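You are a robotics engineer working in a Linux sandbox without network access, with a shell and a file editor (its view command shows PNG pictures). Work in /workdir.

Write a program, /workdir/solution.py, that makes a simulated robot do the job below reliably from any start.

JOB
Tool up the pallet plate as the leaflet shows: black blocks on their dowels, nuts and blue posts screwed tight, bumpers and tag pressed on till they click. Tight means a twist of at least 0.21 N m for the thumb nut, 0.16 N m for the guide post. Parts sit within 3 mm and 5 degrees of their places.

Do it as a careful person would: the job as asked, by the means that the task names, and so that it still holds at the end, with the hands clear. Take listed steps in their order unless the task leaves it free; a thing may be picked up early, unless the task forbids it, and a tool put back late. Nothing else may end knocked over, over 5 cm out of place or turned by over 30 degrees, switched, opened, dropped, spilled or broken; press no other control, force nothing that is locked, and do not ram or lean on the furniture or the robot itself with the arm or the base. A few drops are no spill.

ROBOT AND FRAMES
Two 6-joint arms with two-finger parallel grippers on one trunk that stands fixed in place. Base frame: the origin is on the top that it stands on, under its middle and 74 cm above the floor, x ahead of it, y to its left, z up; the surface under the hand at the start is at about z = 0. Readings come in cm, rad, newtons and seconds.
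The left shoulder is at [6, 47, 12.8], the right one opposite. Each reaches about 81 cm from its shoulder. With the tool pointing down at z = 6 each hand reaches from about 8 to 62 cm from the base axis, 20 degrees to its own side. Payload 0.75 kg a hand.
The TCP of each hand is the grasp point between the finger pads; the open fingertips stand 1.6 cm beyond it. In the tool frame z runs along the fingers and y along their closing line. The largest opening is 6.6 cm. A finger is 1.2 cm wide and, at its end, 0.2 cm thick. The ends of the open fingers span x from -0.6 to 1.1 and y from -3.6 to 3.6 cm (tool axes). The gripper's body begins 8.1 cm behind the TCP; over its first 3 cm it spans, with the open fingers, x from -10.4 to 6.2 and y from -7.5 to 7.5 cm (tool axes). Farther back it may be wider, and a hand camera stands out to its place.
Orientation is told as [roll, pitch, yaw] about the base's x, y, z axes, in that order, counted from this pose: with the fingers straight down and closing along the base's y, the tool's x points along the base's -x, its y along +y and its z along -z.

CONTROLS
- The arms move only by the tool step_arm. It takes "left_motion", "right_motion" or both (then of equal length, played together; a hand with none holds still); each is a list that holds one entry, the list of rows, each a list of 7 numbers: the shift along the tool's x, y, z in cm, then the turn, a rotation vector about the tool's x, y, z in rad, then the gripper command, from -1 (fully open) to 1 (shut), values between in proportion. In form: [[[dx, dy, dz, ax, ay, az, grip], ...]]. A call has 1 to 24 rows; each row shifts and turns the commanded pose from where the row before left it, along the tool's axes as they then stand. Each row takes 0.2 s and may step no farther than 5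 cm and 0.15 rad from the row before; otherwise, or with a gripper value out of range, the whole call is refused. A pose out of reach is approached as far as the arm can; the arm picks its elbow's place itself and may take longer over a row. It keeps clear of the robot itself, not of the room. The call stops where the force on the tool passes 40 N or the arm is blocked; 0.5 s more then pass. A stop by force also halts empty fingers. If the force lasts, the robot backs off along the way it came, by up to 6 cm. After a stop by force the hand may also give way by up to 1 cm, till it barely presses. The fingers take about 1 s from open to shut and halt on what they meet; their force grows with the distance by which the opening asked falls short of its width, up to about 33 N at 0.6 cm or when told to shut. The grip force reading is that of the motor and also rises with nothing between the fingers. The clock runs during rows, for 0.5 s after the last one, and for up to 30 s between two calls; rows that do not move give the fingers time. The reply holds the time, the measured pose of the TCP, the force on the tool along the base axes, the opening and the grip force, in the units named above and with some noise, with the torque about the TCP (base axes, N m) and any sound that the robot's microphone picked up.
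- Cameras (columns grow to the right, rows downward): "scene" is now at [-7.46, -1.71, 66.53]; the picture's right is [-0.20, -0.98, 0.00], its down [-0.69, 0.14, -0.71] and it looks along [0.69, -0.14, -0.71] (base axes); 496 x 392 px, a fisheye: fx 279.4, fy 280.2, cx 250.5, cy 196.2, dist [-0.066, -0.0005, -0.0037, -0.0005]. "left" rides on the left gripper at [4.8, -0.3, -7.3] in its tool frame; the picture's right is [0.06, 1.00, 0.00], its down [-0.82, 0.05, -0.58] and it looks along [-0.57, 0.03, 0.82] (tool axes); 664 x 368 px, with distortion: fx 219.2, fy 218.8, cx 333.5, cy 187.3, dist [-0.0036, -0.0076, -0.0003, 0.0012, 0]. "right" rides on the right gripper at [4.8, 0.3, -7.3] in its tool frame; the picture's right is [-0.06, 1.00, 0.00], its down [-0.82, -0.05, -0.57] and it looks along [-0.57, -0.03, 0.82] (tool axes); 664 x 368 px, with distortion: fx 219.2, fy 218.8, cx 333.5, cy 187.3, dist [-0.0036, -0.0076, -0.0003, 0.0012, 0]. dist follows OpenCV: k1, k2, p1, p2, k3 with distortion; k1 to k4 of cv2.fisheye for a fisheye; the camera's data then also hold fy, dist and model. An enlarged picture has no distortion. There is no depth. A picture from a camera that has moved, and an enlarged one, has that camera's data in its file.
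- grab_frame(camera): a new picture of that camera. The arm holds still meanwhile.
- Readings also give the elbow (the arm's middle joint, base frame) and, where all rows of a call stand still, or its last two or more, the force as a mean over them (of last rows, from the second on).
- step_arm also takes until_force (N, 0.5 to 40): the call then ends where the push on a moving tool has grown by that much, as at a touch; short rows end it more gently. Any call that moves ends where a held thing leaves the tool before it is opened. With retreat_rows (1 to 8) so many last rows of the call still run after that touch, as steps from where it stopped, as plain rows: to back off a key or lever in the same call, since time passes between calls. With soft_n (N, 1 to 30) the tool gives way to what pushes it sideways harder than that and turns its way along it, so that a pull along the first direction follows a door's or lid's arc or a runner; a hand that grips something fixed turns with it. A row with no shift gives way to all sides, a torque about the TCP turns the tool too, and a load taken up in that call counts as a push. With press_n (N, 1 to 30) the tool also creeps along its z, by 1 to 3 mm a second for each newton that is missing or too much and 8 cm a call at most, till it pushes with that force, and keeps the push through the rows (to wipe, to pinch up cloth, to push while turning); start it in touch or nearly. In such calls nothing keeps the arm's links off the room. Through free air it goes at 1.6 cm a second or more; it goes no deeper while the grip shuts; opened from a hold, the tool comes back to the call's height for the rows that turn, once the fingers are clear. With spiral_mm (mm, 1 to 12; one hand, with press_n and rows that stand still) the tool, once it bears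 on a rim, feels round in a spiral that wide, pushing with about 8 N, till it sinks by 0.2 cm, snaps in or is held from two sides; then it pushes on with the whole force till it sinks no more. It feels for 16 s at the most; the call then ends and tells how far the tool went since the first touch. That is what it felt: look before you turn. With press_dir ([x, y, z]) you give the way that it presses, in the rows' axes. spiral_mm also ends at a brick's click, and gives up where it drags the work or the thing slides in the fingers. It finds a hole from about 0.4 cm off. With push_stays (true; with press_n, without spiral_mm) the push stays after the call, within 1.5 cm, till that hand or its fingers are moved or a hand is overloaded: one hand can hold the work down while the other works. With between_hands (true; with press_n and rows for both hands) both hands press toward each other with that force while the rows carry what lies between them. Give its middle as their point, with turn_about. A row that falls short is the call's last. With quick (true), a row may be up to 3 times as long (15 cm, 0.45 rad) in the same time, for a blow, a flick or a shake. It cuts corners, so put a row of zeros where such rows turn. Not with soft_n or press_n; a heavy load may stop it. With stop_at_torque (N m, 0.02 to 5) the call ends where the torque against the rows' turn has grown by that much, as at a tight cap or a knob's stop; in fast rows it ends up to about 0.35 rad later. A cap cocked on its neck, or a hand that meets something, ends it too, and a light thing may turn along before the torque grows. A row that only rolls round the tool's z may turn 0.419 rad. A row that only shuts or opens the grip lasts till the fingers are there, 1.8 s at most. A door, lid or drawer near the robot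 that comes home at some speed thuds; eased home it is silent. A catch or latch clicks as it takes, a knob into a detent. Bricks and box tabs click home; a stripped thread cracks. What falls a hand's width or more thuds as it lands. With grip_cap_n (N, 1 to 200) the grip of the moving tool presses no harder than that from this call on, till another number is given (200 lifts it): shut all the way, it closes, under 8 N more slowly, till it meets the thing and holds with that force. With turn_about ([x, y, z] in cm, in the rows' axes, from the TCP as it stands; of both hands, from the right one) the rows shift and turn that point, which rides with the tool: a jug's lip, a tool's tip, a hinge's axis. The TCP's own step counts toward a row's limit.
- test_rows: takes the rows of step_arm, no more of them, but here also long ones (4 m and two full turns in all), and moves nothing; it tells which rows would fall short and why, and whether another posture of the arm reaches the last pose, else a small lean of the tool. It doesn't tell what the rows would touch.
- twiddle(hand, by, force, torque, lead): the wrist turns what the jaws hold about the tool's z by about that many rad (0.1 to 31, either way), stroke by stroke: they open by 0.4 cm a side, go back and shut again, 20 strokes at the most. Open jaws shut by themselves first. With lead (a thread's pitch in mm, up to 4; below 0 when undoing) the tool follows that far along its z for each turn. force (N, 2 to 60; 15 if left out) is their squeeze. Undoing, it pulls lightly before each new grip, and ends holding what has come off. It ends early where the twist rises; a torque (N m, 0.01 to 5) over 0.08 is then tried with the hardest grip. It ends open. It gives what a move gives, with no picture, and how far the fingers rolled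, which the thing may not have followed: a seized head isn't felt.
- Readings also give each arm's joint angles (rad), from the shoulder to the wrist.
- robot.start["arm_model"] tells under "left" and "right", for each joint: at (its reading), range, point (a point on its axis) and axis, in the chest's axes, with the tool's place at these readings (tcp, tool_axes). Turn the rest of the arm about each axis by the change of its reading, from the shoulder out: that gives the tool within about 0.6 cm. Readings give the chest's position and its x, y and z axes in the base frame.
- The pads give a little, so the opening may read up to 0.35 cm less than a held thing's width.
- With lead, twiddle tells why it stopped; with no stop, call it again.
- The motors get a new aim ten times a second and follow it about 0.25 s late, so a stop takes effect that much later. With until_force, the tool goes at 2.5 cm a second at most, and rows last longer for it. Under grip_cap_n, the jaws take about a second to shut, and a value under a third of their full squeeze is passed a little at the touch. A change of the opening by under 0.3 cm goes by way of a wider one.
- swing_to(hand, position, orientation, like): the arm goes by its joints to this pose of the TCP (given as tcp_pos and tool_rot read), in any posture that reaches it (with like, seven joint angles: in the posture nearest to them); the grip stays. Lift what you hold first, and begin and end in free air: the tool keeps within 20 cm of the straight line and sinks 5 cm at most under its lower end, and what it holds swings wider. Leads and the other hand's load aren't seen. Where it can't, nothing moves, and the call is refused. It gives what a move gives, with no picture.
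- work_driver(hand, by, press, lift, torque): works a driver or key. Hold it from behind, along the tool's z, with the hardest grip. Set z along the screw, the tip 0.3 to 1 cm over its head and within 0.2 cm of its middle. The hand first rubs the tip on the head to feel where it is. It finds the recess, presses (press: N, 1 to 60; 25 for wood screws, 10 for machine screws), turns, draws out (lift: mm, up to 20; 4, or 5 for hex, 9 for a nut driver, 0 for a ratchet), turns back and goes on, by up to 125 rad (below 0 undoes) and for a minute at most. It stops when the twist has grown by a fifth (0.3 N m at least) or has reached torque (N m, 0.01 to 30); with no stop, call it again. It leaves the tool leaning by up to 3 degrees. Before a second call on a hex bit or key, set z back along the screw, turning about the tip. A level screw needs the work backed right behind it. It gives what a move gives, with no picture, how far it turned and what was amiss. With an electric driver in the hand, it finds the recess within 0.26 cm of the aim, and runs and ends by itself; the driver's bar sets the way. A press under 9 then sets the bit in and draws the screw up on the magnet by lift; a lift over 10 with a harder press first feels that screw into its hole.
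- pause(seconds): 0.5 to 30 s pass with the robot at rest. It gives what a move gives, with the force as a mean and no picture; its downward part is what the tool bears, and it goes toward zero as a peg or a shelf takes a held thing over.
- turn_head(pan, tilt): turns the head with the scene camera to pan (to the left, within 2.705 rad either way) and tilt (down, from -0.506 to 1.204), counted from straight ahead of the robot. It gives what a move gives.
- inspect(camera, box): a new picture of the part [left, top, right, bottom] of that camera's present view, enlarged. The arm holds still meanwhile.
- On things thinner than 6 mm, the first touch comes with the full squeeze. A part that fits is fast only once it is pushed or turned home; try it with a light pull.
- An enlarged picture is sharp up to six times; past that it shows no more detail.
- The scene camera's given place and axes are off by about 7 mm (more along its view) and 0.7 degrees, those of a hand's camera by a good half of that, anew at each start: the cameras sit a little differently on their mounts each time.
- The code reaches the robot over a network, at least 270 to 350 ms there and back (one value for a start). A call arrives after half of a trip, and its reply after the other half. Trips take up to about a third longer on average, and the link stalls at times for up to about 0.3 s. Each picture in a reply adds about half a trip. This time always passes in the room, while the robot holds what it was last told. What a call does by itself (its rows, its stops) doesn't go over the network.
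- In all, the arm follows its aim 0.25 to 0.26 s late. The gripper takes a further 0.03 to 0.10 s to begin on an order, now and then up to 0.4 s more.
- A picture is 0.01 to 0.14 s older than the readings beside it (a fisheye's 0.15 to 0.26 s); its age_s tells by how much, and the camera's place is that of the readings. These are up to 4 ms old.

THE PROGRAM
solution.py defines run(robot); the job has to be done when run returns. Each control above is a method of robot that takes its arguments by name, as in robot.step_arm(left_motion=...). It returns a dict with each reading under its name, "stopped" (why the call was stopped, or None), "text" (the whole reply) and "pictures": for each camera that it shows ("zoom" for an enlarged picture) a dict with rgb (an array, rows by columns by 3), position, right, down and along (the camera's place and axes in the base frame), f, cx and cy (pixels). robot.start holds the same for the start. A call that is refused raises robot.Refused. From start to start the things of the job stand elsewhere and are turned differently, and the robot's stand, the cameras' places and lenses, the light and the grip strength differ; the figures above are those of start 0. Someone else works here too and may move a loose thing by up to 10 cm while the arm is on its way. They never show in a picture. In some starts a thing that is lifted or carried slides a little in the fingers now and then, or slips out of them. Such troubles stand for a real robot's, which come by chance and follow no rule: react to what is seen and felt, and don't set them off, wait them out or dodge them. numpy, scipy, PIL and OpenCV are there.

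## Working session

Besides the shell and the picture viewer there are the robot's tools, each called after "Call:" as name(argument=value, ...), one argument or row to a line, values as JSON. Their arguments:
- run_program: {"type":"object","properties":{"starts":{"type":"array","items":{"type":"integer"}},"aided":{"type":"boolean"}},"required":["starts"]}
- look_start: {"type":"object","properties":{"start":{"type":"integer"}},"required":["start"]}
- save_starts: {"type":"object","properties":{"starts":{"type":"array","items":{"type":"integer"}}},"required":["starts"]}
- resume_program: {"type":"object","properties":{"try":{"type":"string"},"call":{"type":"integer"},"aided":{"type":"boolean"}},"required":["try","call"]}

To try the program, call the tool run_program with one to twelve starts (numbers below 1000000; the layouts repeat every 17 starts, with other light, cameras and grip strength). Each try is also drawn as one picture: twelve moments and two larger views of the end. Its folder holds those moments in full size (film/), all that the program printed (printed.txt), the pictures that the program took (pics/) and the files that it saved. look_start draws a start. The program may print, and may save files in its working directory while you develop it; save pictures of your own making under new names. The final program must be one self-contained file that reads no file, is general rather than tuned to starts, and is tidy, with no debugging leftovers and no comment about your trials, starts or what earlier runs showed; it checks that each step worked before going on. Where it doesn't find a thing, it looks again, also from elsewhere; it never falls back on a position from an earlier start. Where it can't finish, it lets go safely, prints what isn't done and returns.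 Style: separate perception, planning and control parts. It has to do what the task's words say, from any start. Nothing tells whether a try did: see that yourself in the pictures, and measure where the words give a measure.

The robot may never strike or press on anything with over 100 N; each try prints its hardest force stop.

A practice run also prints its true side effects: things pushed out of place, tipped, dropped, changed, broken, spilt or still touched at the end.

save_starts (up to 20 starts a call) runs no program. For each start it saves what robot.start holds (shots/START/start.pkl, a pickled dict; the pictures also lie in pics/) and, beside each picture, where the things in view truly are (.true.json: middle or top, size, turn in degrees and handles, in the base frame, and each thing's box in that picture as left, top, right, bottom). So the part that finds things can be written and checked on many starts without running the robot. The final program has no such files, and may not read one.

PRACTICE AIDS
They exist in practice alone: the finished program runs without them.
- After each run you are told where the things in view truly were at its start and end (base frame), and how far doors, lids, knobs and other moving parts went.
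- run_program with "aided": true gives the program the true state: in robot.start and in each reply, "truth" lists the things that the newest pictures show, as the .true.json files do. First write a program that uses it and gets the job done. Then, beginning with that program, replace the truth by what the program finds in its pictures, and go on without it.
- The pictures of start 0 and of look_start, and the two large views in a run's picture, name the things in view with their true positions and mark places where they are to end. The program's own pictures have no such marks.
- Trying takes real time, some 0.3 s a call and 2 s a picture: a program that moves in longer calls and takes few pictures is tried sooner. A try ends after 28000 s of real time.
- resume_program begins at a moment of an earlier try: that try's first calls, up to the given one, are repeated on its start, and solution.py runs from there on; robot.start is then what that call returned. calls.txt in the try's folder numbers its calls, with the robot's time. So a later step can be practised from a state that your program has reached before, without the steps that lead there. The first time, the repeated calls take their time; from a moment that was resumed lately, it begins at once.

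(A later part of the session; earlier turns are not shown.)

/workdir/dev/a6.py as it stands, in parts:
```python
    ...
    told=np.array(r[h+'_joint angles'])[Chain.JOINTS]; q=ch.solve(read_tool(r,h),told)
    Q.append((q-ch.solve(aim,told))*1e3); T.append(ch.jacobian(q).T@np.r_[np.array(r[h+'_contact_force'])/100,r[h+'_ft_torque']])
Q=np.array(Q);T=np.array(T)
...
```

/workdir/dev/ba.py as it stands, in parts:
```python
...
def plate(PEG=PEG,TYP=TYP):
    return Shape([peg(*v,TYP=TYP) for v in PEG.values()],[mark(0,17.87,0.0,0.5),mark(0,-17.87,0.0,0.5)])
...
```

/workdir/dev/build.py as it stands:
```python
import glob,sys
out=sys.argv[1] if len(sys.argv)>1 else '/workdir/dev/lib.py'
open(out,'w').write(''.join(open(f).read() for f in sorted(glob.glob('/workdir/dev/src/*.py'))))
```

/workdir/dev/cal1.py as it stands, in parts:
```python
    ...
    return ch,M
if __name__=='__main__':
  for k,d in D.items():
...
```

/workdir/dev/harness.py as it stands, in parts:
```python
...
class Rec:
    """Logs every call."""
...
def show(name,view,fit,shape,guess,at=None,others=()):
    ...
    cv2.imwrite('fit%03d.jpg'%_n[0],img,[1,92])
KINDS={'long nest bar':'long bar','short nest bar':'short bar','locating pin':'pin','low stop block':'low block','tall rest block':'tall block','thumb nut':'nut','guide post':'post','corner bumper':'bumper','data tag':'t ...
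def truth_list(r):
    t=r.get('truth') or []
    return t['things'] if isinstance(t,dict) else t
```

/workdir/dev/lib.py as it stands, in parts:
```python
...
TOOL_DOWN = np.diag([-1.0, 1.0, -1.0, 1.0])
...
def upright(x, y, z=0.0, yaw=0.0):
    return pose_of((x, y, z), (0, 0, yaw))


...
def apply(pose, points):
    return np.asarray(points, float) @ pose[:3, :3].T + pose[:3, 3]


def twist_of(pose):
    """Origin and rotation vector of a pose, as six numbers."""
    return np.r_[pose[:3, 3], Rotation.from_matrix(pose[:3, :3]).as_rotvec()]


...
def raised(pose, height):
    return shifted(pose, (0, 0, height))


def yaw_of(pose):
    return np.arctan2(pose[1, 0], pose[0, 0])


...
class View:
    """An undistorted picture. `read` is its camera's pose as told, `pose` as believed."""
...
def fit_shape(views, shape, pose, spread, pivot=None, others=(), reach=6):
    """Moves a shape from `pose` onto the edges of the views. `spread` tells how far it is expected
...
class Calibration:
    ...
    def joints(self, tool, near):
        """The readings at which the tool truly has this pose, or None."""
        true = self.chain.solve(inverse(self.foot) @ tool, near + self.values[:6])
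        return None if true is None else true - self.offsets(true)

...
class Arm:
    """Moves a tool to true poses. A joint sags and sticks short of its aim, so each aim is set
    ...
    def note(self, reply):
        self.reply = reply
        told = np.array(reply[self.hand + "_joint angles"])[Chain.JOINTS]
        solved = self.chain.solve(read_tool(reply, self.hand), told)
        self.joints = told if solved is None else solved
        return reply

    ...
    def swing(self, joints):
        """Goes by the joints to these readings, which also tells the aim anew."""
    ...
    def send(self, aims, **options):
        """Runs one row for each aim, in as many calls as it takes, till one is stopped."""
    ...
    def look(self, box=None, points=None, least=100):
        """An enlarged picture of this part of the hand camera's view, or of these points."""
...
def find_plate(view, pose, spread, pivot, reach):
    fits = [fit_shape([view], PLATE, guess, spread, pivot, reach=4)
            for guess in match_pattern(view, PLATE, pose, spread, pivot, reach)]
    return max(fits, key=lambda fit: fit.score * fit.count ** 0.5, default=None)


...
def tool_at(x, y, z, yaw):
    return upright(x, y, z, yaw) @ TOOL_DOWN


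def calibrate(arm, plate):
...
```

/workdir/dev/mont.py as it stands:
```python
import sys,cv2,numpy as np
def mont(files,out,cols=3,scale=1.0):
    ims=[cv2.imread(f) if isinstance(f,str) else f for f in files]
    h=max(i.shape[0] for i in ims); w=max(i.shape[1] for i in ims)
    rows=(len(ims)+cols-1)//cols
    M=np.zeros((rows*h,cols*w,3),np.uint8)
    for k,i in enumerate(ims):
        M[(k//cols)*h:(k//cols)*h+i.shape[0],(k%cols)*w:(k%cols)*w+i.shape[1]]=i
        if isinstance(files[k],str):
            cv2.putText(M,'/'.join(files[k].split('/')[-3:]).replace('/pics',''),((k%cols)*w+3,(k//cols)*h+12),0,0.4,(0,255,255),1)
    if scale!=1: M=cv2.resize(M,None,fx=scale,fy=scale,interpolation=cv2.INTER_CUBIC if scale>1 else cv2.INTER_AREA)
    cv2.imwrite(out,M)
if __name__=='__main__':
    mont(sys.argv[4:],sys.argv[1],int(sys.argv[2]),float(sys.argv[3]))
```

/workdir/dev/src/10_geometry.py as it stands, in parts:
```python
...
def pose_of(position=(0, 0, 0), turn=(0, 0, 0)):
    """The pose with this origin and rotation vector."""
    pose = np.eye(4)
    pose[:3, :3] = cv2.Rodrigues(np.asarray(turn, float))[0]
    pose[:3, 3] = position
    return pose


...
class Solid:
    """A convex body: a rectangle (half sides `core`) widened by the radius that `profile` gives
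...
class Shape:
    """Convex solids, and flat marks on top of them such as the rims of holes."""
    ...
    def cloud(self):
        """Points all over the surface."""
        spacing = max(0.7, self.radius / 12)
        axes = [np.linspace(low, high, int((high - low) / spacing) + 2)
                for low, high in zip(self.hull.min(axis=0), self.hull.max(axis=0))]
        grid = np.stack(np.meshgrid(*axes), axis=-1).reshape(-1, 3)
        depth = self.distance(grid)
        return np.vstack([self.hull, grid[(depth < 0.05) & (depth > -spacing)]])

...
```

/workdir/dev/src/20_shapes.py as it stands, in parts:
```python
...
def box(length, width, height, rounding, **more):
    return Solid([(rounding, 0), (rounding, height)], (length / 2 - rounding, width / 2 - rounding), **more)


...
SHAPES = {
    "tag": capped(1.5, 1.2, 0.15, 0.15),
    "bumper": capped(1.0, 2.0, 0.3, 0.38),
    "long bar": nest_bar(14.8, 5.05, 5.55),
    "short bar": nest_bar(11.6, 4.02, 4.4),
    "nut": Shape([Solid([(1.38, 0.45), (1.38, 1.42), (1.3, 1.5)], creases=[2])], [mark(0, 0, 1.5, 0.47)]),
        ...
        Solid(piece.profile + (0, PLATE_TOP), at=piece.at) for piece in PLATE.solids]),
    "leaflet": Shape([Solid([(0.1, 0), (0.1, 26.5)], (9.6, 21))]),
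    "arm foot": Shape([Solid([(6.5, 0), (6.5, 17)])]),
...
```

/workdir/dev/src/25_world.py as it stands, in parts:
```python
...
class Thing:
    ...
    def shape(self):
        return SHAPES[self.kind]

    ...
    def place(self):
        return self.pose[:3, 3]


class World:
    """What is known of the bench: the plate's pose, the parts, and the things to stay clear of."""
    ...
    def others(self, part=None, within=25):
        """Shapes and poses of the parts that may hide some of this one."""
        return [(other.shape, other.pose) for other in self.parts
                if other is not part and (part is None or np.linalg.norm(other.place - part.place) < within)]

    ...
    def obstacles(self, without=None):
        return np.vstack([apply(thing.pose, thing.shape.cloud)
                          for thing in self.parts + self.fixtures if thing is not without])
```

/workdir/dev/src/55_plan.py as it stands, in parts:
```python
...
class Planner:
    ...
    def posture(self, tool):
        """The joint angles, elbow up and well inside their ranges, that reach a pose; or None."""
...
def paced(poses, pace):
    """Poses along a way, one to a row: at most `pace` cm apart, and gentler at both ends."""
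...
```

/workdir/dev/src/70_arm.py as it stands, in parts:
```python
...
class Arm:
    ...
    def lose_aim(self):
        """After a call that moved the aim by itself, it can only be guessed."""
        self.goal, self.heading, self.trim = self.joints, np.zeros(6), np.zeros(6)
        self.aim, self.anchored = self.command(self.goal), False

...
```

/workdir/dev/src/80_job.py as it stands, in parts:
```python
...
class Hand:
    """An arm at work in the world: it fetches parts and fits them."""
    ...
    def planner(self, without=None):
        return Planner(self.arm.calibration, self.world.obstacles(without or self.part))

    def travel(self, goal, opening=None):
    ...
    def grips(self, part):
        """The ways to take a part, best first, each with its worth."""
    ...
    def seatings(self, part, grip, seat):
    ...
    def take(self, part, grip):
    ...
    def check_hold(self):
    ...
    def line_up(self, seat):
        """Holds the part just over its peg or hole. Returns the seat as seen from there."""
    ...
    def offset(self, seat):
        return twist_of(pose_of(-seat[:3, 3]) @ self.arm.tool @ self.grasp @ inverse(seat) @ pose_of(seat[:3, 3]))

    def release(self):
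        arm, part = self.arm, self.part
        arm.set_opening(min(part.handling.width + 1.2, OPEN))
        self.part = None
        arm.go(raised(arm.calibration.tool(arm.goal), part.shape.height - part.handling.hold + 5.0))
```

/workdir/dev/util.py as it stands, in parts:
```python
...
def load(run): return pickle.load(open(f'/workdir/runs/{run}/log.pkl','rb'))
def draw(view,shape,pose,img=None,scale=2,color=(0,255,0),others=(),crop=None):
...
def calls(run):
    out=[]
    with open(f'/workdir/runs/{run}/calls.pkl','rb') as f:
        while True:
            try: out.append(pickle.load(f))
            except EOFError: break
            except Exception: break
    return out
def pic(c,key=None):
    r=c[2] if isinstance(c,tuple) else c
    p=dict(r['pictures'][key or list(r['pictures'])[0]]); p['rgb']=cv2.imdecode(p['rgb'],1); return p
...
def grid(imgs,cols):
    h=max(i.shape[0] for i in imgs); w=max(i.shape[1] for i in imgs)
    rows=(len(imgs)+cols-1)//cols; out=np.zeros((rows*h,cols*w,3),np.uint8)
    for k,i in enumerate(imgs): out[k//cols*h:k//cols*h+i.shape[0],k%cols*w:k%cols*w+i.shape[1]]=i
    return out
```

```bash
cd /workdir; cat > dev/aid.py <<'EOF'
def scene_plate(robot):
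    robot.turn_head(pan=0,tilt=1.0)
    v=View(robot.inspect(camera='scene',box=[140,86,360,306])['pictures']['zoom'])
    P0=upright(30,0,1.2)
    f=find_plate(v,P0,np.array([4,4,1.5,.01,.01,.15]),P0,75)
    along=v.pose[:3,2]; c=f.pose[:3,3]+along*(1.2-f.pose[2,3])/along[2]
    return upright(c[0],c[1],1.2,yaw_of(f.pose))
def park(arm):
    arm.swing(arm.calibration.joints(tool_at(30,arm.side*52,30,0),arm.joints))
def aided_world(robot):
    w=World(); T=list(truth_list(robot.start))
    for pan in (0.65,-0.65):
        robot.turn_head(pan=pan,tilt=1.0); T+=truth_list(robot.grab_frame(camera='scene'))
    P=scene_plate(robot); T+=truth_list(robot.last)
    w.plate=upright(30,round(P[1,3]/5)*5,1.2); print('plate',twist_of(P))
    for t in T:
        p=upright(*t['centre'][:2],t['foot_top_z'][0],np.radians(t['yaw']))
        if any(np.linalg.norm(x.place[:2]-p[:2,3])<0.5 for x in w.parts+w.fixtures): continue
        if t['name'] in KINDS: w.parts.append(Thing(KINDS[t['name']],p@upright(0,0,0,np.pi/2*('bar' in t['name']))))
        elif t['name']=='leaflet': w.fixtures.append(Thing('leaflet',p@upright(0,0,0,np.pi/2)))
    w.fixtures+=[Thing('plate',raised(w.plate,-1.2)),Thing('arm foot',upright(6,47)),Thing('arm foot',upright(6,-47)),Thing('head pole',upright(-3,0))]
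    print(len(w.parts),'parts')
    return w
def true_of(robot,part):
    T=[t for t in truth_list(robot.last) if KINDS.get(t['name'])==part.kind]
    if not T: return None
    t=min(T,key=lambda t:np.linalg.norm(np.array(t['centre'][:2])-part.place[:2])); return t['centre'][:2],t['foot_top_z'],t['yaw'],t['tilt']
EOF
cat > dev/e5.py <<'EOF'
def run(robot):
    robot=Rec(robot)
    arms={h:Arm(robot,h) for h in('left','right')}
    for a in arms.values(): park(a)
    w=aided_world(robot)
    for a in arms.values(): calibrate(a,w.plate); park(a)
    hands=[Hand(a,w) for a in arms.values()]; busy=None
    for kind,seat in STEPS:
        if kind not in TODO: continue
        seat=w.plate@seat
        opts=[]
        for part in w.parts:
            if part.kind!=kind or part.mounted: continue
            for h in hands:
                for worth,grip in h.grips(part)[:2]:
                    s=h.seatings(part,grip,seat)
                    if s: opts.append((min(worth,s[0][0])+0.3*(worth+s[0][0]),h,part,grip,s[0][1]))
        print('==',kind,seat[:3,3],len(opts),'t',robot.last.get('t'))
        if not opts: continue
        worth,h,part,grip,seat=max(opts,key=lambda o:o[0]); arm=h.arm; H=part.handling
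        if busy not in (None,h): busy.travel(raised(busy.arm.tool,10)); park(busy.arm)
        busy=h
        print(arm.hand,'worth',worth,part.place)
        h.take(part,grip)
        if 'bar' in kind:
            v=arm.look(points=apply(part.pose,part.shape.hull))
            fs=[fit_shape([v],part.shape,part.pose@upright(0,0,0,t),np.r_[[.1]*3,[.01]*3],reach=3) for t in (0,np.pi)]
            print('   orient',[f.score for f in fs])
            if fs[1].score>fs[0].score: h.grasp=h.grasp@upright(0,0,0,np.pi)
        seat=h.line_up(seat)
        def rep(s): print('   ',s,(h.offset(seat)[:3]*10).round(1),np.degrees(h.offset(seat)[3:]).round(1),arm.reply[arm.hand+'_contact_force'],arm.opening)
        rep('before')
        arm.send([arm.aim]*5,press_n={'click':22,'set':8,'screw':6}[H.fastening],spiral_mm=3)
        rep('pressed')
        if H.fastening=='screw':
            for k in range(3):
                arm.note(robot.twiddle(hand=arm.hand,by=31,force=15,torque=H.tight*1.4,lead=1.25)); arm.lose_aim(); rep('twiddled')
                if arm.reply['stopped']: break
        else:
            h.check_hold(); rep('seen')
        h.release(); part.pose=seat; 
        v=arm.look(points=apply(part.pose,part.shape.hull),least=250)
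        f=fit_shape([v],part.shape,seat,np.r_[[.3]*3,[.02]*3],others=w.others(part),reach=v.focal/40)
        show('placed',v,f,part.shape,seat); print('   truth',true_of(robot,part))
        part.mounted=True
TODO=['tag','bumper','long bar','short bar','nut','pin','low block','tall block','post']
EOF
cat > dev/mk.sh <<'EOF'
#!/bin/bash
# usage: mk.sh files... -> solution.py = lib + harness + files
cd /workdir; python3 dev/build.py; cat dev/lib.py dev/harness.py "$@" > solution.py; python3 -m py_compile solution.py
EOF
dev/mk.sh dev/aid.py dev/e5.py; cd dev; python3 - <<'EOF'
from util import *
from lib import *
import time
st=pickle.load(open('/workdir/shots/1/start.pkl','rb'))
class R: start=st
for h in ('left','right'):
    a=Arm(R,h); w=World(); w.plate=upright(30,0,1.2)
    w.parts=[Thing('post',upright(37.5,-25.4,.8)),Thing('bumper',upright(43.9,-21)),Thing('tall block',upright(20,-40.9))]
    w.fixtures+=[Thing('plate',raised(w.plate,-1.2)),Thing('arm foot',upright(6,47)),Thing('leaflet',upright(58,0)),Thing('head pole',upright(-3,0))]
    print(len(w.obstacles()),[len(t.shape.cloud) for t in w.parts+w.fixtures])
    H=Hand(a,w); t=time.time(); g=H.grips(w.parts[1]); print(time.time()-t,[(round(x,2),round(np.degrees(yaw_of(p@TOOL_DOWN)))) for x,p in g])
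    if g:
        pl=H.planner(); q=pl.posture(raised(w.parts[1].pose@g[0][1],4)); q0=pl.posture(tool_at(20,-20,5,0)); t=time.time(); way=pl.way(q0,q,4); print(time.time()-t,np.array([p[:3,3] for p in paced(way,3)]).round(1).tolist())
EOF
```

```text
12482 [484, 96, 1254, 1164, 2552, 4176, 2756]
0.6774184703826904 []
12482 [484, 96, 1254, 1164, 2552, 4176, 2756]
0.7390739917755127 [(np.float64(-0.99), 165), (np.float64(-1.62), -120), (np.float64(-1.68), 150), (np.float64(-1.92), 135), (np.float64(-1.95), 180), (np.float64(-2.07), -30), (np.float64(-2.21), -45), (np.float64(-2.24), -15), (np.float64(-2.26), 60), (np.float64(-2.38), -165), (np.float64(-2.5), -105), (np.float64(-2.75), 45), (np.float64(-2.82), 120), (np.float64(-2.87), -75), (np.float64(-2.9), 105), (np.float64(-2.93), 75), (np.float64(-2.94), -60), (np.float64(-3.0), 90), (np.float64(-3.05), 30), (np.float64(-3.07), 15), (np.float64(-3.12), -90), (np.float64(-3.16), 0)]
0.7371196746826172 [[20.0, -20.0, 6.0], [20.6, -19.8, 6.1], [21.5, -19.4, 6.1], [22.5, -19.1, 6.2], [23.5, -18.9, 6.2], [24.4, -18.7, 6.2], [25.4, -18.5, 6.3], [26.4, -18.3, 6.2], [27.5, -18.2, 6.8], [28.5, -18.1, 8.3], [29.5, -18.0, 8.6], [30.6, -18.0, 9.6], [31.6, -18.0, 11.1], [32.7, -18.1, 12.6], [33.7, -18.2, 14.1], [34.8, -18.3, 15.6], [35.9, -18.5, 17.1], [36.9, -18.7, 18.6], [38.0, -19.0, 20.0], [39.1, -19.2, 21.2], [40.1, -19.6, 22.7], [41.2, -19.9, 24.0], [42.2, -20.3, 25.3], [43.3, -20.8, 26.0], [43.6, -20.9, 24.1], [43.6, -20.9, 21.1], [43.6, -20.9, 18.1], [43.6, -20.9, 15.1], [43.6, -20.9, 12.1], [43.6, -20.9, 9.1], [43.6, -20.9, 7.1], [43.6, -20.9, 6.0]]
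```

```bash
cd /workdir/dev; python3 - <<'EOF'
s=open('src/10_geometry.py').read()
s=s.replace("spacing = max(0.7, self.radius / 12)","spacing = max(0.7, self.radius / 10, self.height / 14)")
s=s.replace("""        return np.vstack([self.hull, grid[(depth < 0.05) & (depth > -spacing)]])""",
"""        points = np.vstack([self.hull, grid[(depth < 0.05) & (depth > -spacing / 2)]])
        return points[np.unique(np.round(points / spacing / 0.7), axis=0, return_index=True)[1]]""")
open('src/10_geometry.py','w').write(s)
s=open('src/20_shapes.py').read()
s=s.replace('Shape([Solid([(0.1, 0), (0.1, 26.5)], (9.6, 21))])','Shape([box(0.4, 42, 29.7, 0.1)])')
open('src/20_shapes.py','w').write(s)
s=open('aid.py').read()
s=s.replace("p@upright(0,0,0,np.pi/2)))\n","p@upright(0,0,0,np.pi/2)@pose_of((-9.65,0,0),(0,0.47,0))))\n")
open('aid.py','w').write(s)
s=open('e5.py').read()
s=s.replace("        worth,h,part,grip,seat=max","        if max(o[0] for o in opts)<0.5: print('tight'); continue\n        worth,h,part,grip,seat=max")
open('e5.py','w').write(s)
EOF
cd ..; dev/mk.sh dev/aid.py dev/e5.py; cd dev; python3 -c "
from lib import *
print({k:len(v.cloud) for k,v in SHAPES.items()})"
```

```text
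{'tag': 76, 'bumper': 52, 'long bar': 398, 'short bar': 432, 'nut': 62, 'pin': 69, 'low block': 260, 'tall block': 1238, 'post': 154, 'plate': 280, 'leaflet': 336, 'arm foot': 432, 'head pole': 98}
```

Call:
run_program(
  starts=[0,3],
  aided=true,
)

```text
start 0: the program crashed; ended at 231 s after 113 calls; force stops 0; side effects: none; picture: runs/011_start0/film.png
truly, at the start (base frame, cm): long nest bar middle [11.1, -3.2, 1.1], turned -165.0 degrees; locating pin middle [11.9, 34.6, 2.2], turned 131.0 degrees; low stop block middle [19.8, -51.9, 1.8], turned 21.0 degrees; short nest bar middle [24.2, 27.8, 1.1], turned -94.0 degrees; locating pin middle [50.7, 19.7, 2.2], turned -44.0 degrees; low stop block middle [29.0, -49.3, 1.8], turned -167.0 degrees; tall rest block middle [14.8, -19.4, 4.8], turned 83.0 degrees; thumb nut middle [13.6, 21.6, 0.8], turned 3.0 degrees; thumb nut middle [32.7, 37.8, 0.8], turned 32.0 degrees; guide post middle [37.5, -30.4, 7.7], turned -90.0 degrees; guide post middle [37.5, -37.6, 7.7], turned -90.0 degrees; corner bumper middle [26.0, -36.5, 1.0], turned 146.0 degrees; corner bumper middle [20.8, -28.0, 1.0], turned -56.0 degrees; corner bumper middle [29.4, -27.1, 1.0], turned -55.0 degrees; data tag middle [41.1, 36.3, 0.6], turned 96.0 degrees; leaflet middle [52.8, -5.3, 13.3], turned -97.0 degrees
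truly, at the end (base frame, cm): long nest bar middle [11.5, -2.5, 1.1], turned -162.0 degrees; locating pin middle [11.9, 34.6, 2.2], turned 131.0 degrees; low stop block middle [19.8, -51.9, 1.8], turned 21.0 degrees; short nest bar middle [24.2, 27.8, 1.1], turned -94.0 degrees; locating pin middle [50.7, 19.7, 2.2], turned -44.0 degrees; low stop block middle [29.0, -49.3, 1.8], turned -167.0 degrees; tall rest block middle [14.8, -19.4, 4.8], turned 83.0 degrees; thumb nut middle [13.6, 21.6, 0.8], turned 3.0 degrees; thumb nut middle [32.7, 37.8, 0.8], turned 32.0 degrees; guide post middle [37.5, -30.4, 7.7], turned -90.0 degrees; guide post middle [37.5, -37.6, 7.7], turned -90.0 degrees; corner bumper middle [38.2, -22.3, 2.9], turned 175.0 degrees; corner bumper middle [20.8, -28.0, 1.0], turned -56.0 degrees; corner bumper middle [21.1, -22.4, 2.2], turned -104.0 degrees; data tag middle [21.6, -4.7, 1.8], turned 75.0 degrees; leaflet middle [52.8, -5.3, 13.3], turned -97.0 degrees
 0.57 n 96 moved [-1.2  1.4 -0.5] [0.4 0.3 0. ]
   grasp [-0.153  0.014 -1.817  0.006 -0.005 -3.136] 1.79
  #15 held bumper score 0.56 n 96 moved [-0. -0.  0.] [-0.1  0.1  0. ]
   grasp [-0.159  0.017 -1.814  0.003 -0.003 -3.136] 1.79
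  #16 plate score 0.73 n 83 moved [ 0.2  0.5 -0.1] [ 0.  -0.   0.1]
      settle [-0.179 -0.137 -0.349]
    before [-0.2 -0.1 14. ] [-0.5 -0.1  0.3] [0.6, 2.4, 4.7] 1.79
   [94 step_arm t=199.5]  the right tool went since the first touch: [-0.02, 0.01, -0.08] | heard: snap | stopped in row 5 (right hand): it sank and bears again, or is held from two sides; the commanded pose is now the measured one
    pressed [-0.9  1.1  0.1] [-0.3 -0.   0.4] [0.5, 2.5, 2.5] 1.79
  #17 held bumper score 0.54 n 95 moved [-0.  0. -0.] [ 0.2  0.1 -0. ]
   grasp [-0.158  0.019 -1.816  0.008  0.001 -3.136] 1.79
    seen [-0.2  0.2  0.1] [0.  0.1 0.4] [0.5, 2.5, 2.5] 1.79
  #18 placed score 0.78 n 171 moved [-0.1 -0.   0.4] [ 0.3  0.1 -0. ]
   truth ([21.1, -22.4], [1.2, 3.2], -104.0, 0)
== long bar [30.    7.27  1.2 ] 2 t None
left worth 2.9197848242462676 [11.1 -3.2  0. ]
  #19 take long bar score 0.92 n 137 moved [ 5.2  1.2 -0.2] [ 0.   0.  -0.2]
      settle [-0.449 -0.607  0.558]
      settle [ 0.469  0.179 -0.428]
   width 4.39 miss [ 0.065  0.434 -1.601]
  #20 held long bar score 0.74 n 149 moved [ 0.7 -1.4  0.3] [-0.4 -0.1 -0.1]
   grasp [-0.007  0.029 -1.907 -0.002 -0.008  0.004] 4.39
   orient [np.float64(0.7545881962082174), np.float64(0.6165379284764332)]
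   [113 step_arm t=231.1]  stopped in row 8 (left hand): the held thing left the tool; the commanded pose is now the measured one
Traceback (most recent call last):
  File "solution.py", line 1319, in run
    seat=h.line_up(seat)
  File "solution.py", line 1209, in line_up
    self.travel(raised(seat, part.handling.entry + 3.0) @ inverse(self.grasp))
    ~~~~~~~~~~~^^^^^^^^^^^^^^^^^^^^^^^^^^^^^^^^^^^^^^^^^^^^^^^^^^^^^^^^^^^^^^^
  File "solution.py", line 1149, in travel
    arm.go(*way[1:], pace=3.0)
    ~~~~~~^^^^^^^^^^^^^^^^^^^^
  File "solution.py", line 1051, in go
    raise Setback("the arm was stopped: " + reply["stopped"])
<run_path>.Setback: the arm was stopped: stopped in row 8 (left hand): the held thing left the tool; the commanded pose is now the measured one

start 3: the program crashed; ended at 509 s after 207 calls; force stops 0; side effects: none; picture: runs/011_start3/film.png
truly, at the start (base frame, cm): long nest bar middle [22.5, 34.7, 1.1], turned -38.0 degrees; low stop block middle [37.1, -45.0, 1.8], turned -91.0 degrees; short nest bar middle [23.3, 55.1, 1.1], turned 77.0 degrees; locating pin middle [32.3, 33.6, 2.2], turned 93.0 degrees; low stop block middle [30.8, -22.8, 1.8], turned 54.0 degrees; tall rest block middle [14.5, -15.0, 4.8], turned 63.0 degrees; thumb nut middle [50.4, 26.7, 0.8], turned -136.0 degrees; thumb nut middle [7.4, 28.4, 0.8], turned 105.0 degrees; guide post middle [37.5, -20.4, 7.7], turned -90.0 degrees; guide post middle [37.5, -27.6, 7.7], turned -90.0 degrees; corner bumper middle [10.7, 2.9, 1.0], turned -133.0 degrees; corner bumper middle [10.8, -30.4, 1.0], turned -123.0 degrees; corner bumper middle [25.1, -25.7, 1.0], turned 132.0 degrees; corner bumper middle [18.9, -42.2, 1.0], turned -147.0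 degrees; data tag middle [52.9, 40.2, 0.6], turned 159.0 degrees; leaflet middle [58.6, -0.9, 13.3], turned -85.0 degrees
truly, at the end (base frame, cm): long nest bar middle [29.5, 17.3, 2.3], turned -91.0 degrees; low stop block middle [37.1, -45.0, 1.8], turned -91.0 degrees; short nest bar middle [29.5, 9.8, 2.3], turned -89.0 degrees; locating pin middle [32.3, 33.6, 2.2], turned 93.0 degrees; low stop block middle [26.1, -18.4, 1.8], turned 47.0 degrees; tall rest block middle [14.5, -15.0, 4.8], turned 63.0 degrees; thumb nut middle [29.5, 9.8, 4.8], turned 168.0 degrees; thumb nut middle [29.5, 17.2, 4.8], turned -20.0 degrees; guide post middle [37.5, -20.4, 7.7], turned -90.0 degrees; guide post middle [37.5, -27.6, 7.7], turned -90.0 degrees; corner bumper middle [37.9, 22.4, 2.2], turned -164.0 degrees; corner bumper middle [37.9, -12.4, 2.2], turned -29.0 degrees; corner bumper middle [21.1, -12.4, 2.2], turned 135.0 degrees; corner bumper middle [18.9, -42.2, 1.0], turned -147.0 degrees; data tag middle [21.6, 5.3, 1.8], turned 120.0 degrees; leaflet middle [58.6, -0.9, 13.3], turned -85.0 degrees
 two sides; the commanded pose is now the measured one
    pressed [ 0.7 -1.4  7.2] [-0.1 -0.1  0.4] [0.4, 0.7, 0.0] 2.61
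   [183 twiddle t=400.8]  fingers rolled: 2.443 | strokes: 2 | stopped: the grip shut on nothing
    twiddled [ 1.8 -8.2 -0.4] [   2.1   -1.  -154.8] [0.1, -0.8, -1.5] 3.51
  #41 placed score 0.51 n 180 moved [ 0.6 -1.5  8.5] [-1.1 -1.1  0.3]
   truth ([29.5, 17.2], [4.1, 5.6], -20.0, 0)
== nut [30.   9.8  3.4] 2 t None
left worth 0.7913811877819907 [50.4 26.7  0. ]
  #42 take nut score 0.43 n 182 moved [ 5.1 -1.2  0. ] [-0. -0.  0.]
      settle [0.242 0.106 0.629]
   width 2.68 miss [ 0.437  0.599 -0.045]
  #43 held nut score 0.40 n 151 moved [-2.3  2.7 -3.1] [ 1.  1. -0.]
   grasp [ 0.29  -0.018 -2.256 -0.016 -0.023  1.571] 2.68
  #44 held nut score 0.38 n 144 moved [-0.1  0.5  1. ] [1.3 0.8 0. ]
   grasp [ 0.237 -0.006 -2.157  0.004 -0.002  1.571] 2.68
  #45 plate score 0.56 n 660 moved [ 0.1  0.2 -0.2] [-0.3  0.4 -0. ]
      settle [-0.068 -0.239  0.112]
    before [-0.1 -0.2 15.2] [-0.1  0.1 -0. ] [0.3, -1.5, 3.6] 2.68
   [204 step_arm t=451.1]  the left tool went since the first touch: [0.04, -0.18, -0.53] | stopped in row 5 (left hand): it sank and bears again, or is held from two sides; the commanded pose is now the measured one
    pressed [ 0.1 -1.9  6.3] [-0.2  0.  -0.2] [-1.8, 2.2, -2.1] 2.68
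   [205 twiddle t=505.1]  fingers rolled: 3.491 | strokes: 4 | stopped: the twist at the wrist rose to the torque asked for
    twiddled [-4.1 -0.8 -7.8] [   0.1   -0.5 -119.8] [1.8, -0.1, 0.5] 6.62
   [207 step_arm t=509.1]  stopped in row 5 (left hand): the held thing left the tool; the commanded pose is now the measured one
Traceback (most recent call last):
  File "solution.py", line 1330, in run
    h.release(); part.pose=seat;
    ~~~~~~~~~^^
  File "solution.py", line 1226, in release
    arm.go(raised(arm.calibration.tool(arm.goal), part.shape.height - part.handling.hold + 5.0))
    ~~~~~~^^^^^^^^^^^^^^^^^^^^^^^^^^^^^^^^^^^^^^^^^^^^^^^^^^^^^^^^^^^^^^^^^^^^^^^^^^^^^^^^^^^^^^
  File "solution.py", line 1051, in go
    raise Setback("the arm was stopped: " + reply["stopped"])
<run_path>.Setback: the arm was stopped: stopped in row 5 (left hand): the held thing left the tool; the commanded pose is now the measured one
```

```bash
cd /workdir
sed -e 's/stopped in row 5 (\(left\|right\) hand): //; s/; the commanded pose is now the measured one//; s/the \(left\|right\) tool went since the first touch/went/; s/it sank and bears again, or is held from two sides/SANK/' runs/011_start3/printed.txt | grep -v "settle\|grasp\|held\|width" | head -75 | cut -c1-210; echo; sed -e 's/stopped in row 5 (\(left\|right\) hand): //; s/; the commanded pose is now the measured one//; s/the \(left\|right\) tool went since the first touch/went/; s/it sank and bears again, or is held from two sides/SANK/' runs/011_start0/printed.txt | grep -A12 "== bumper \[ 38.45 -22" | cut -c1-200 | tail -1;  grep -B8 -A1 "#12 " runs/011_start0/printed.txt | cut -c1-220
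```

```text
plate [30.022  5.28   1.2    0.     0.     0.   ]
16 parts
fingers [ 4.894 -0.329 -7.225] 0.9595497343138673
left [1.533 2.605 1.249 0.844 4.683] [ 0.022  0.    -0.001 -0.057 -0.003  0.044  0.009 -0.157 -0.006 -0.005 -0.     0.002  0.465 -0.053 -0.04  -0.     0.    -0.     0.001  0.003]
fingers [ 5.413  0.152 -7.618] 0.9431644487010333
right [1.361 0.45  0.317 1.087 0.87 ] [-0.009 -0.004  0.001  0.024 -0.008 -0.027 -0.177 -0.305 -0.654  0.     0.003  0.002  0.149 -0.087 -0.038  0.001  0.    -0.     0.002 -0.   ]
== tag [22.055  5.26   1.2  ] 2 t 59.1
left worth 2.830214076350029 [52.9 40.2  0. ]
  #1 take tag score 0.74 n 159 moved [ 6.3 -1.  -0.6] [-0.  0.  0.]
  #4 plate score 0.64 n 139 moved [0.3 0.7 0.5] [-0.1  0.  -0.1]
    before [-0.   0.9  7.4] [ 0.3 -0.3 -0.7] [-2.3, 3.1, 2.7] 2.9
   [50 step_arm t=91.8]  went: [-0.02, 0.03, -0.09] | heard: snap | SANK
    pressed [-0.3 -0.6 -0. ] [-0.4 -0.4 -0.7] [0.7, -3.2, 2.5] 2.9
    seen [ 0.3 -0.5 -0.1] [-0.2 -0.3 -0.7] [0.7, -3.2, 2.5] 2.9
  #6 placed score 0.64 n 151 moved [ 0.4 -0.3 -0.6] [-0.7 -0.2  0. ]
   truth ([21.6, 5.3], [1.2, 2.4], 120.0, 0)
== bumper [38.45 22.51  1.2 ] 2 t None
left worth 2.610936447675927 [10.7  2.9  0. ]
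  #7 take bumper score 0.63 n 176 moved [5.3 0.2 0.7] [-0.1 -0.1  0. ]
  #10 plate score 0.82 n 53 moved [ 0.4 -1.8  0.4] [-0.   0.  -0.1]
    before [-0.4  0.2 13.6] [-0.   0.2  0.2] [2.8, -1.0, 2.6] 1.85
   [74 step_arm t=135.8]  went: [-0.02, 0.02, -0.08] | heard: snap | SANK
    pressed [-1.2  0.2  1.5] [-0.2  0.1  0.1] [-1.3, 1.4, 0.0] 1.85
    seen [ 0.1 -0.1  1.4] [-0.2  0.1  0.1] [-1.3, 1.4, 0.0] 1.85
  #12 placed score 0.71 n 170 moved [-0.6 -0.7 -1. ] [-1.2  0.8  0. ]
   truth ([37.9, 22.4], [1.2, 3.2], -164.0, 0)
== bumper [21.55 22.51  1.2 ] 0 t None
== bumper [ 38.45 -12.51   1.2 ] 6 t None
right worth 1.580153091930172 [ 10.8 -30.4   0. ]
  #13 take bumper score 0.70 n 177 moved [ 4.1 -0.6 -0.7] [ 0.1 -0.1  0. ]
  #16 plate score 0.76 n 33 moved [-1.1 -0.3  0.5] [ 0.  -0.  -0.1]
    before [ 0.4 -0.2 14. ] [ 0.2  0.2 -0.5] [-0.9, -1.5, 3.6] 1.83
   [96 step_arm t=179.6]  went: [-0.02, -0.03, -0.09] | heard: snap | SANK
    pressed [-0.8  0.4  1.2] [ 0.4  0.2 -0.4] [0.6, 0.9, 0.3] 1.83
    seen [ 0.  -0.3  1.4] [ 0.7  0.6 -0.4] [0.6, 0.9, 0.3] 1.83
  #18 placed score 0.74 n 169 moved [-0.3  0.1 -0.6] [ 0.1  0.4 -0. ]
   truth ([37.9, -12.4], [1.2, 3.2], -29.0, 0)
== bumper [ 21.55 -12.51   1.2 ] 4 t None
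right worth 1.7403899854413738 [ 25.1 -25.7   0. ]
  #19 take bumper score 0.66 n 176 moved [ 4.4 -1.2  0.1] [ 0.   0.1 -0. ]
  #22 plate score 0.45 n 80 moved [0.4 0.1 0.3] [ 0.  -0.   0.1]
    before [-0.3 -0.2 14.5] [-0.1 -0.1 -0.1] [0.7, 1.2, 4.2] 1.88
   [115 step_arm t=211.0]  went: [0.0, 0.0, -0.09] | heard: snap | SANK
    pressed [-0.8  0.1  1.7] [ 0.1 -0.2  0.1] [0.4, -2.0, 0.7] 1.88
    seen [ 0.2 -0.2  1.9] [-0.2  0.9  0.1] [0.4, -2.0, 0.7] 1.88
  #24 placed score 0.74 n 168 moved [-0.1 -0.1  0. ] [ 0.1  0.3 -0. ]
   truth ([21.1, -12.4], [1.2, 3.2], 135.0, 0)
== long bar [30.   17.27  1.2 ] 2 t None
left worth 2.908182780953084 [22.5 34.7  0. ]
  #25 take long bar score 0.90 n 154 moved [ 6.7 -0.2  0. ] [ 0.  -0.  -0.5]
   orient [np.float64(0.8760773118104027), np.float64(0.716566202009216)]
  #28 plate score 0.51 n 165 moved [ 0.2 -0.4  0.3] [-0.2  0.   0.2]
    before [ 0.1 -0.4 35. ] [ 0.  -0.1 -0.2] [-0.4, 0.5, -2.0] 4.38
   [141 step_arm t=267.5]  went: [-0.02, 0.04, -0.04]
    pressed [ 0.6 -0.8 -0.9] [-0.5 -1.  -0.6] [-3.9, 4.4, 7.3] 4.38
    seen [ 0.4 -0.8  0. ] [-0.4  0.2 -0.4] [-3.9, 4.4, 7.3] 4.38
  #30 placed score 0.75 n 173 moved [ 0.1 -0.4  0.2] [ 0.1  0.5 -0.3]
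   truth ([29.5, 17.2], [1.2, 3.4], -90.0, 0)
== short bar [30.   9.8  1.2] 2 t None
left worth 1.867664317206615 [23.3 55.1  0. ]
  #31 take short bar score 0.75 n 212 moved [ 7.3  1.3 -0.1] [-0.  0.  0.]
   orient [np.float64(0.6525515020655667), np.float64(0.7619645710196841)]
  #34 plate score 0.59 n 230 moved [-0.5 -0.2 -0.2] [0.1 0.2 0.1]
    before [-0.5 -0.  36.9] [0.4 0.1 0.2] [1.7, -1.0, 1.5] 4.39
   [162 step_arm t=320.2]  went: [-0.02, 0.03, -0.05]
    pressed [-0.9  0.4  0.1] [-0.8 -0.6 -0. ] [-2.1, 2.1, 5.0] 4.39
    seen [ 0.4 -0.7  0.8] [-0.5 -0.2 -0.2] [-2.1, 2.1, 5.0] 4.39
  #36 placed score 0.71 n 217 moved [ 0.2 -0.2  0.5] [ 0.  -0.4 -0.2]
   truth ([29.5, 9.8], [1.2, 3.4], -90.0, 0)
== nut [30.   17.27  3.4 ] 4 t None
left worth 1.261659796093 [ 7.4 28.4  0. ]
  #37 take nut score 0.40 n 188 moved [ 6.3 -0.7 -1.6] [ 0.1 -0.   0. ]
  #40 plate score 0.58 n 580 moved [-0.  -0.1  0.2] [ 0.  -0.4  0.4]
    before [-0.1  0.1 14.3] [0.3 0.1 0.4] [-0.1, -1.3, 3.9] 2.61
   [182 step_arm t=354.3]  went: [0.05, -0.14, -0.53] | SANK

      settle [-0.615  0.567 -0.888]
      settle [-0.74  -0.674 -2.709]
      settle [-0.541 -0.675 -2.709]
    before [ 0.6  0.5 11.6] [-0.4 -0.4  0.8] [-0.4, 0.1, 5.0] 1.87
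   [73 step_arm t=164.7]  the right tool went since the first touch: [0.01, 0.06, 0.0]
    pressed [ 2.3  2.5 11.5] [ 0.2 -1.5  0.7] [-5.0, -4.6, 11.0] 1.87
  #11 held bumper score 0.55 n 100 moved [-0.  -0.   0.1] [-0.1  0.3 -0. ]
   grasp [-0.327  0.015 -1.788 -0.    -0.003  1.052] 1.87
    seen [ 3.5  2.  11.8] [ 0.1 -1.1  0.7] [-5.0, -4.6, 11.0] 1.87
  #12 placed score 0.23 n 172 moved [ 1.9 -0.5 -0.4] [ 0.8 -1.7 -0. ]
   truth ([38.2, -22.3], [1.5, 4.2], 175.0, 17)
```

```bash
cd /workdir; python3 dev/mont.py view/t.png 2 0.9 runs/011_start3/fit03[7-9].jpg runs/011_start3/fit04[0-5].jpg runs/011_start0/fit010.jpg; sed -n '/#8 /,/#11 /p' runs/011_start0/printed.txt | cut -c1-200; sed -n '/#37 /,/#41 /p' runs/011_start3/printed.txt | cut -c1-160; grep -n "^7[0-4] \|^18[1-4] " runs/011_start0/calls.txt runs/011_start3/calls.txt | cut -c1-200; tail -3 runs/011_start3/calls.txt | cut -c1-250
```

```text
  #8 held bumper score 0.56 n 101 moved [-0.1  0.6  0.1] [0.3 0.  0. ]
   grasp [-0.327  0.012 -1.797 -0.005  0.001  1.052] 1.87
  #9 held bumper score 0.59 n 101 moved [-0.  0. -0.] [-0.  0.  0.]
   grasp [-0.323  0.013 -1.797 -0.005  0.001  1.052] 1.87
  #10 plate score 0.79 n 44 moved [-0.9 -0.5  0.3] [ 0.   0.  -0.1]
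      settle [-0.615  0.567 -0.888]
      settle [-1.043  0.109 -2.271]
      settle [-0.74  -0.674 -2.709]
      settle [-0.541 -0.675 -2.709]
    before [ 0.6  0.5 11.6] [-0.4 -0.4  0.8] [-0.4, 0.1, 5.0] 1.87
   [73 step_arm t=164.7]  the right tool went since the first touch: [0.01, 0.06, 0.0]
    pressed [ 2.3  2.5 11.5] [ 0.2 -1.5  0.7] [-5.0, -4.6, 11.0] 1.87
  #11 held bumper score 0.55 n 100 moved [-0.  -0.   0.1] [-0.1  0.3 -0. ]
  #37 take nut score 0.40 n 188 moved [ 6.3 -0.7 -1.6] [ 0.1 -0.   0. ]
      settle [ 1.158 -0.449 -0.015]
      settle [ 0.028  0.439 -0.655]
   width 2.61 miss [ 1.364  0.411 -0.635]
  #38 held nut score 0.36 n 126 moved [ 0.1 -1.6  0.1] [-1.3  0.1  0. ]
   grasp [ 0.153  0.007 -1.88   0.038 -0.01  -2.884] 2.61
  #39 held nut score 0.41 n 124 moved [-0.5  0.8  1.7] [1.6 1.  0. ]
   grasp [ 0.048  0.004 -1.716 -0.01  -0.004 -2.884] 2.61
  #40 plate score 0.58 n 580 moved [-0.  -0.1  0.2] [ 0.  -0.4  0.4]
      settle [-0.12   0.098 -0.785]
    before [-0.1  0.1 14.3] [0.3 0.1 0.4] [-0.1, -1.3, 3.9] 2.61
   [182 step_arm t=354.3]  the left tool went since the first touch: [0.05, -0.14, -0.53] | stopped in row 5 (left hand): it sank and bears again, or is held fr
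    pressed [ 0.7 -1.4  7.2] [-0.1 -0.1  0.4] [0.4, 0.7, 0.0] 2.61
   [183 twiddle t=400.8]  fingers rolled: 2.443 | strokes: 2 | stopped: the grip shut on nothing
    twiddled [ 1.8 -8.2 -0.4] [   2.1   -1.  -154.8] [0.1, -0.8, -1.5] 3.51
  #41 placed score 0.51 n 180 moved [ 0.6 -1.5  8.5] [-1.1 -1.1  0.3]
runs/011_start0/calls.txt:70:70 145.1 s step_arm
runs/011_start0/calls.txt:71:71 146.1 s step_arm
runs/011_start0/calls.txt:72:72 147.2 s step_arm
runs/011_start0/calls.txt:73:73 164.7 s step_arm
runs/011_start0/calls.txt:74:74 165.1 s inspect
runs/011_start3/calls.txt:70:70 128.5 s inspect
runs/011_start3/calls.txt:71:71 130.7 s step_arm
runs/011_start3/calls.txt:72:72 132.0 s step_arm
runs/011_start3/calls.txt:73:73 133.1 s step_arm
runs/011_start3/calls.txt:74:74 135.8 s step_arm
runs/011_start3/calls.txt:181:181 351.4 s step_arm
runs/011_start3/calls.txt:182:182 354.3 s step_arm
runs/011_start3/calls.txt:183:183 400.8 s twiddle
runs/011_start3/calls.txt:184:184 402.3 s step_arm
205 505.1 s twiddle
206 507.3 s step_arm
207 509.1 s step_arm
```

View /workdir/view/t.png

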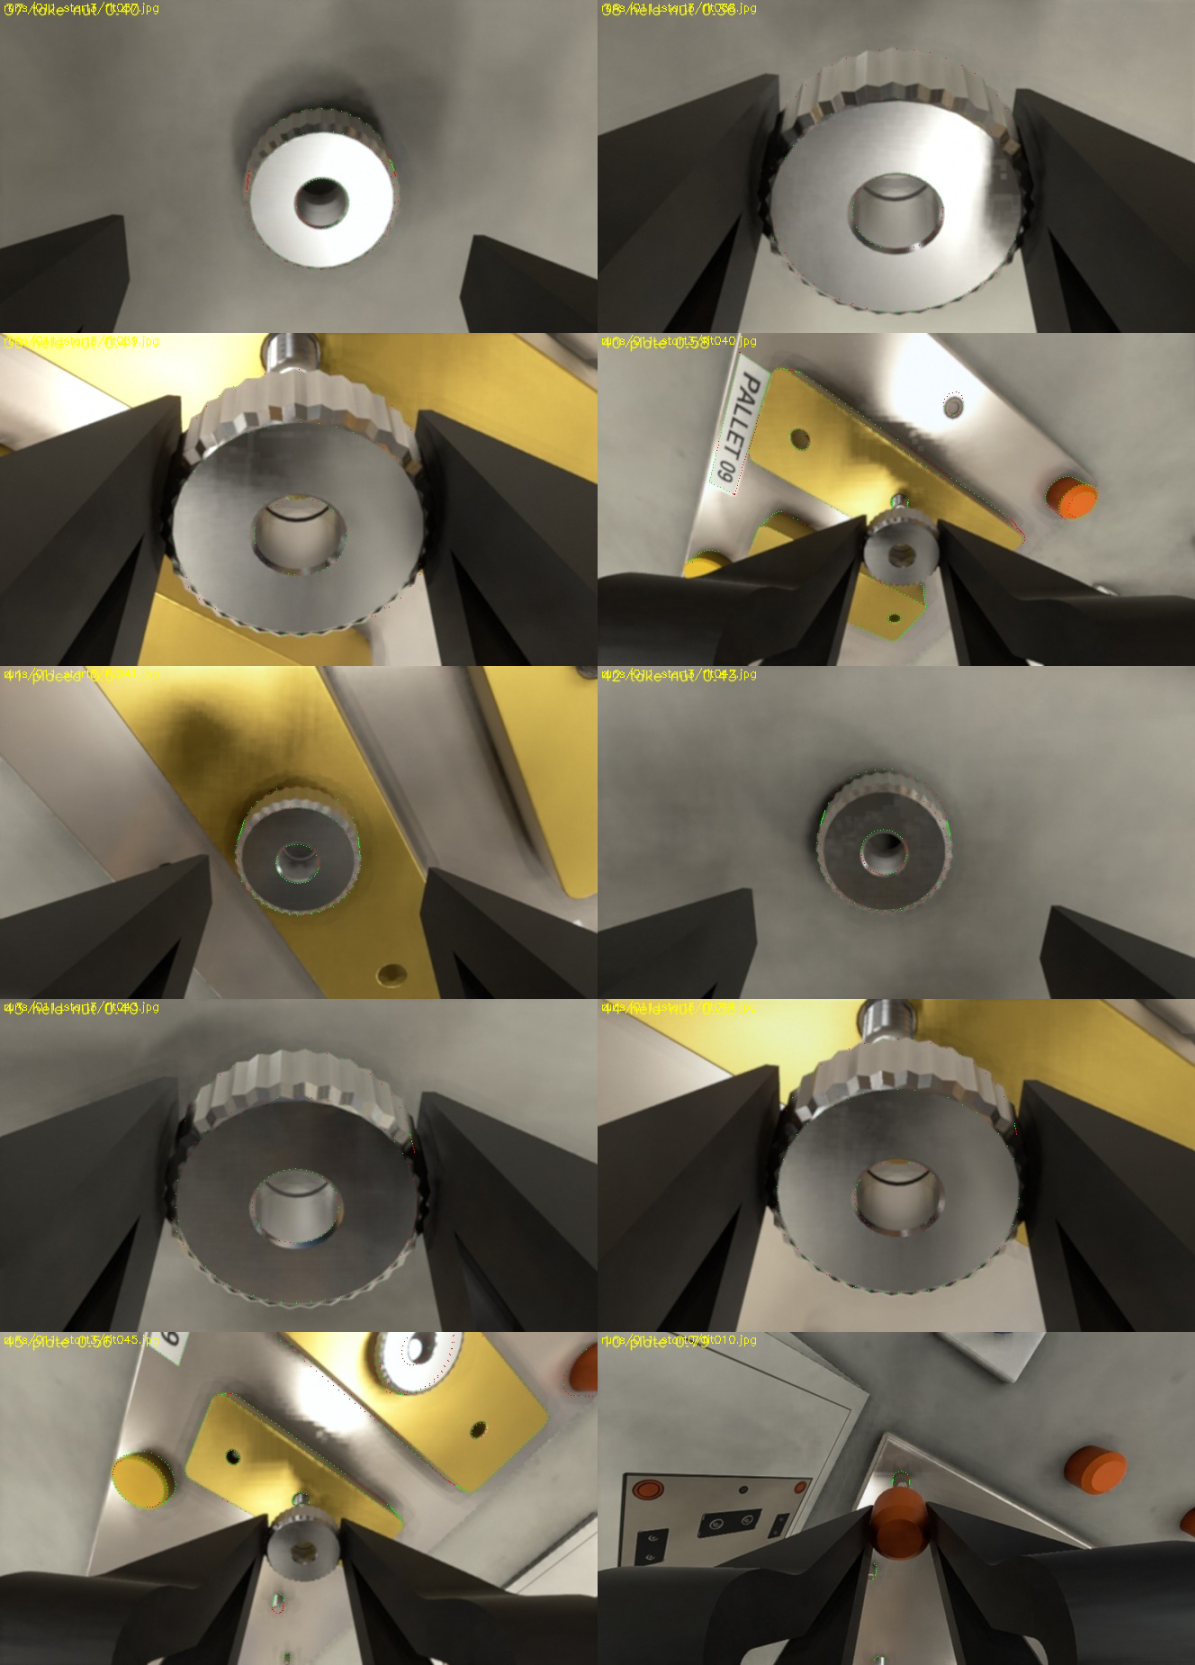

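```bash
cd /workdir/dev; cat > replay.py <<'EOF'
"""replay(run, hook): reruns that run's own solution.py on its logged replies; hook(name,view,fit,shape,guess,others) for each show()."""
import os,sys,pickle,io,contextlib,tempfile
from util import *
class Done(BaseException): pass
class Refused(Exception): pass
class Replay:
    Refused=Refused
    def __init__(s,run):
        s.f=open(f'/workdir/runs/{run}/calls.pkl','rb'); s.start=s._next()[2]
    def _next(s):
        try: c=pickle.load(s.f)
        except Exception: raise Done()
        r=c[2]
        if 'pictures' in r: r['pictures']={k:pic(r,k) for k in r['pictures']}
        return c
    def __getattr__(s,name):
        def call(**kw):
            c=s._next(); assert c[0]==name,(c[0],name)
            if 'refused' in c[2]: raise Refused(c[2]['refused'])
            return c[2]
        return call
def replay(run,hook=None,src=None,quiet=True):
    ns={'__name__':'sol'}; import types; m=types.ModuleType('sol'); sys.modules['sol']=m; ns=m.__dict__
    exec(compile(open(src or f'/workdir/runs/{run}/solution.py').read(),'sol','exec'),ns)
    if hook: ns['show']=hook
    cwd=os.getcwd(); os.chdir(tempfile.mkdtemp())
    try:
        with contextlib.redirect_stdout(io.StringIO() if quiet else sys.stdout): ns['run'](Replay(run))
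    except Done: pass
    except Exception as e: print('ended',repr(e))
    finally: os.chdir(cwd)
    return ns
def pack(name,view,pose,guess,extra=None):
    return dict(name=name,rgb=cv2.imencode('.png',view.rgb)[1],f=view.focal,centre=view.centre,pose=view.pose,blind=cv2.imencode('.png',view.blind)[1],fit=pose,guess=guess,extra=extra)
def unpack(d):
    import lib
    P=d['pose']; v=lib.View(dict(rgb=cv2.imdecode(d['rgb'],1),f=d['f'],cx=d['centre'][0],cy=d['centre'][1],right=P[:3,0],down=P[:3,1],along=P[:3,2],position=P[:3,3]))
    v.blind=cv2.imdecode(d['blind'],0); return v
def views(run):
    out=[]
    with open(f'/workdir/runs/{run}/views.pkl','rb') as f:
        while True:
            try: out.append(pickle.load(f))
            except Exception: return out
if __name__=='__main__':
    for run in sys.argv[1:]:
        f=open(f'/workdir/runs/{run}/views.pkl','wb')
        replay(run,lambda name,view,fit,shape,guess,at=None,others=():pickle.dump(pack(name,view,fit.pose,guess),f)); f.close()
EOF
time python3 replay.py 011_start0 011_start3; python3 - <<'EOF'
from replay import *
from lib import *
V=views('011_start3'); W=views('011_start0')
ims=[]
for d in (V[38],V[42]):
    v=unpack(d); ims.append(draw(v,SHAPES['nut'],d['fit'],scale=1))
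P=Shape([Solid([(0.3,-1.2),(0.3,0)],(9.7,18.7),creases=[1])])
for d in (V[9],V[15],W[9],W[15]):
    v=unpack(d); ims.append(draw(v,P,d['fit'],scale=1))
cv2.imwrite('../view/t.png',grid(ims,2))
EOF
```

```text
ended Setback('the arm was stopped: stopped in row 8 (left hand): the held thing left the tool; the commanded pose is now the measured one')
ended Setback('the arm was stopped: stopped in row 5 (left hand): the held thing left the tool; the commanded pose is now the measured one')
real	1m16.727s
user	1m16.216s
sys	0m0.449s
```

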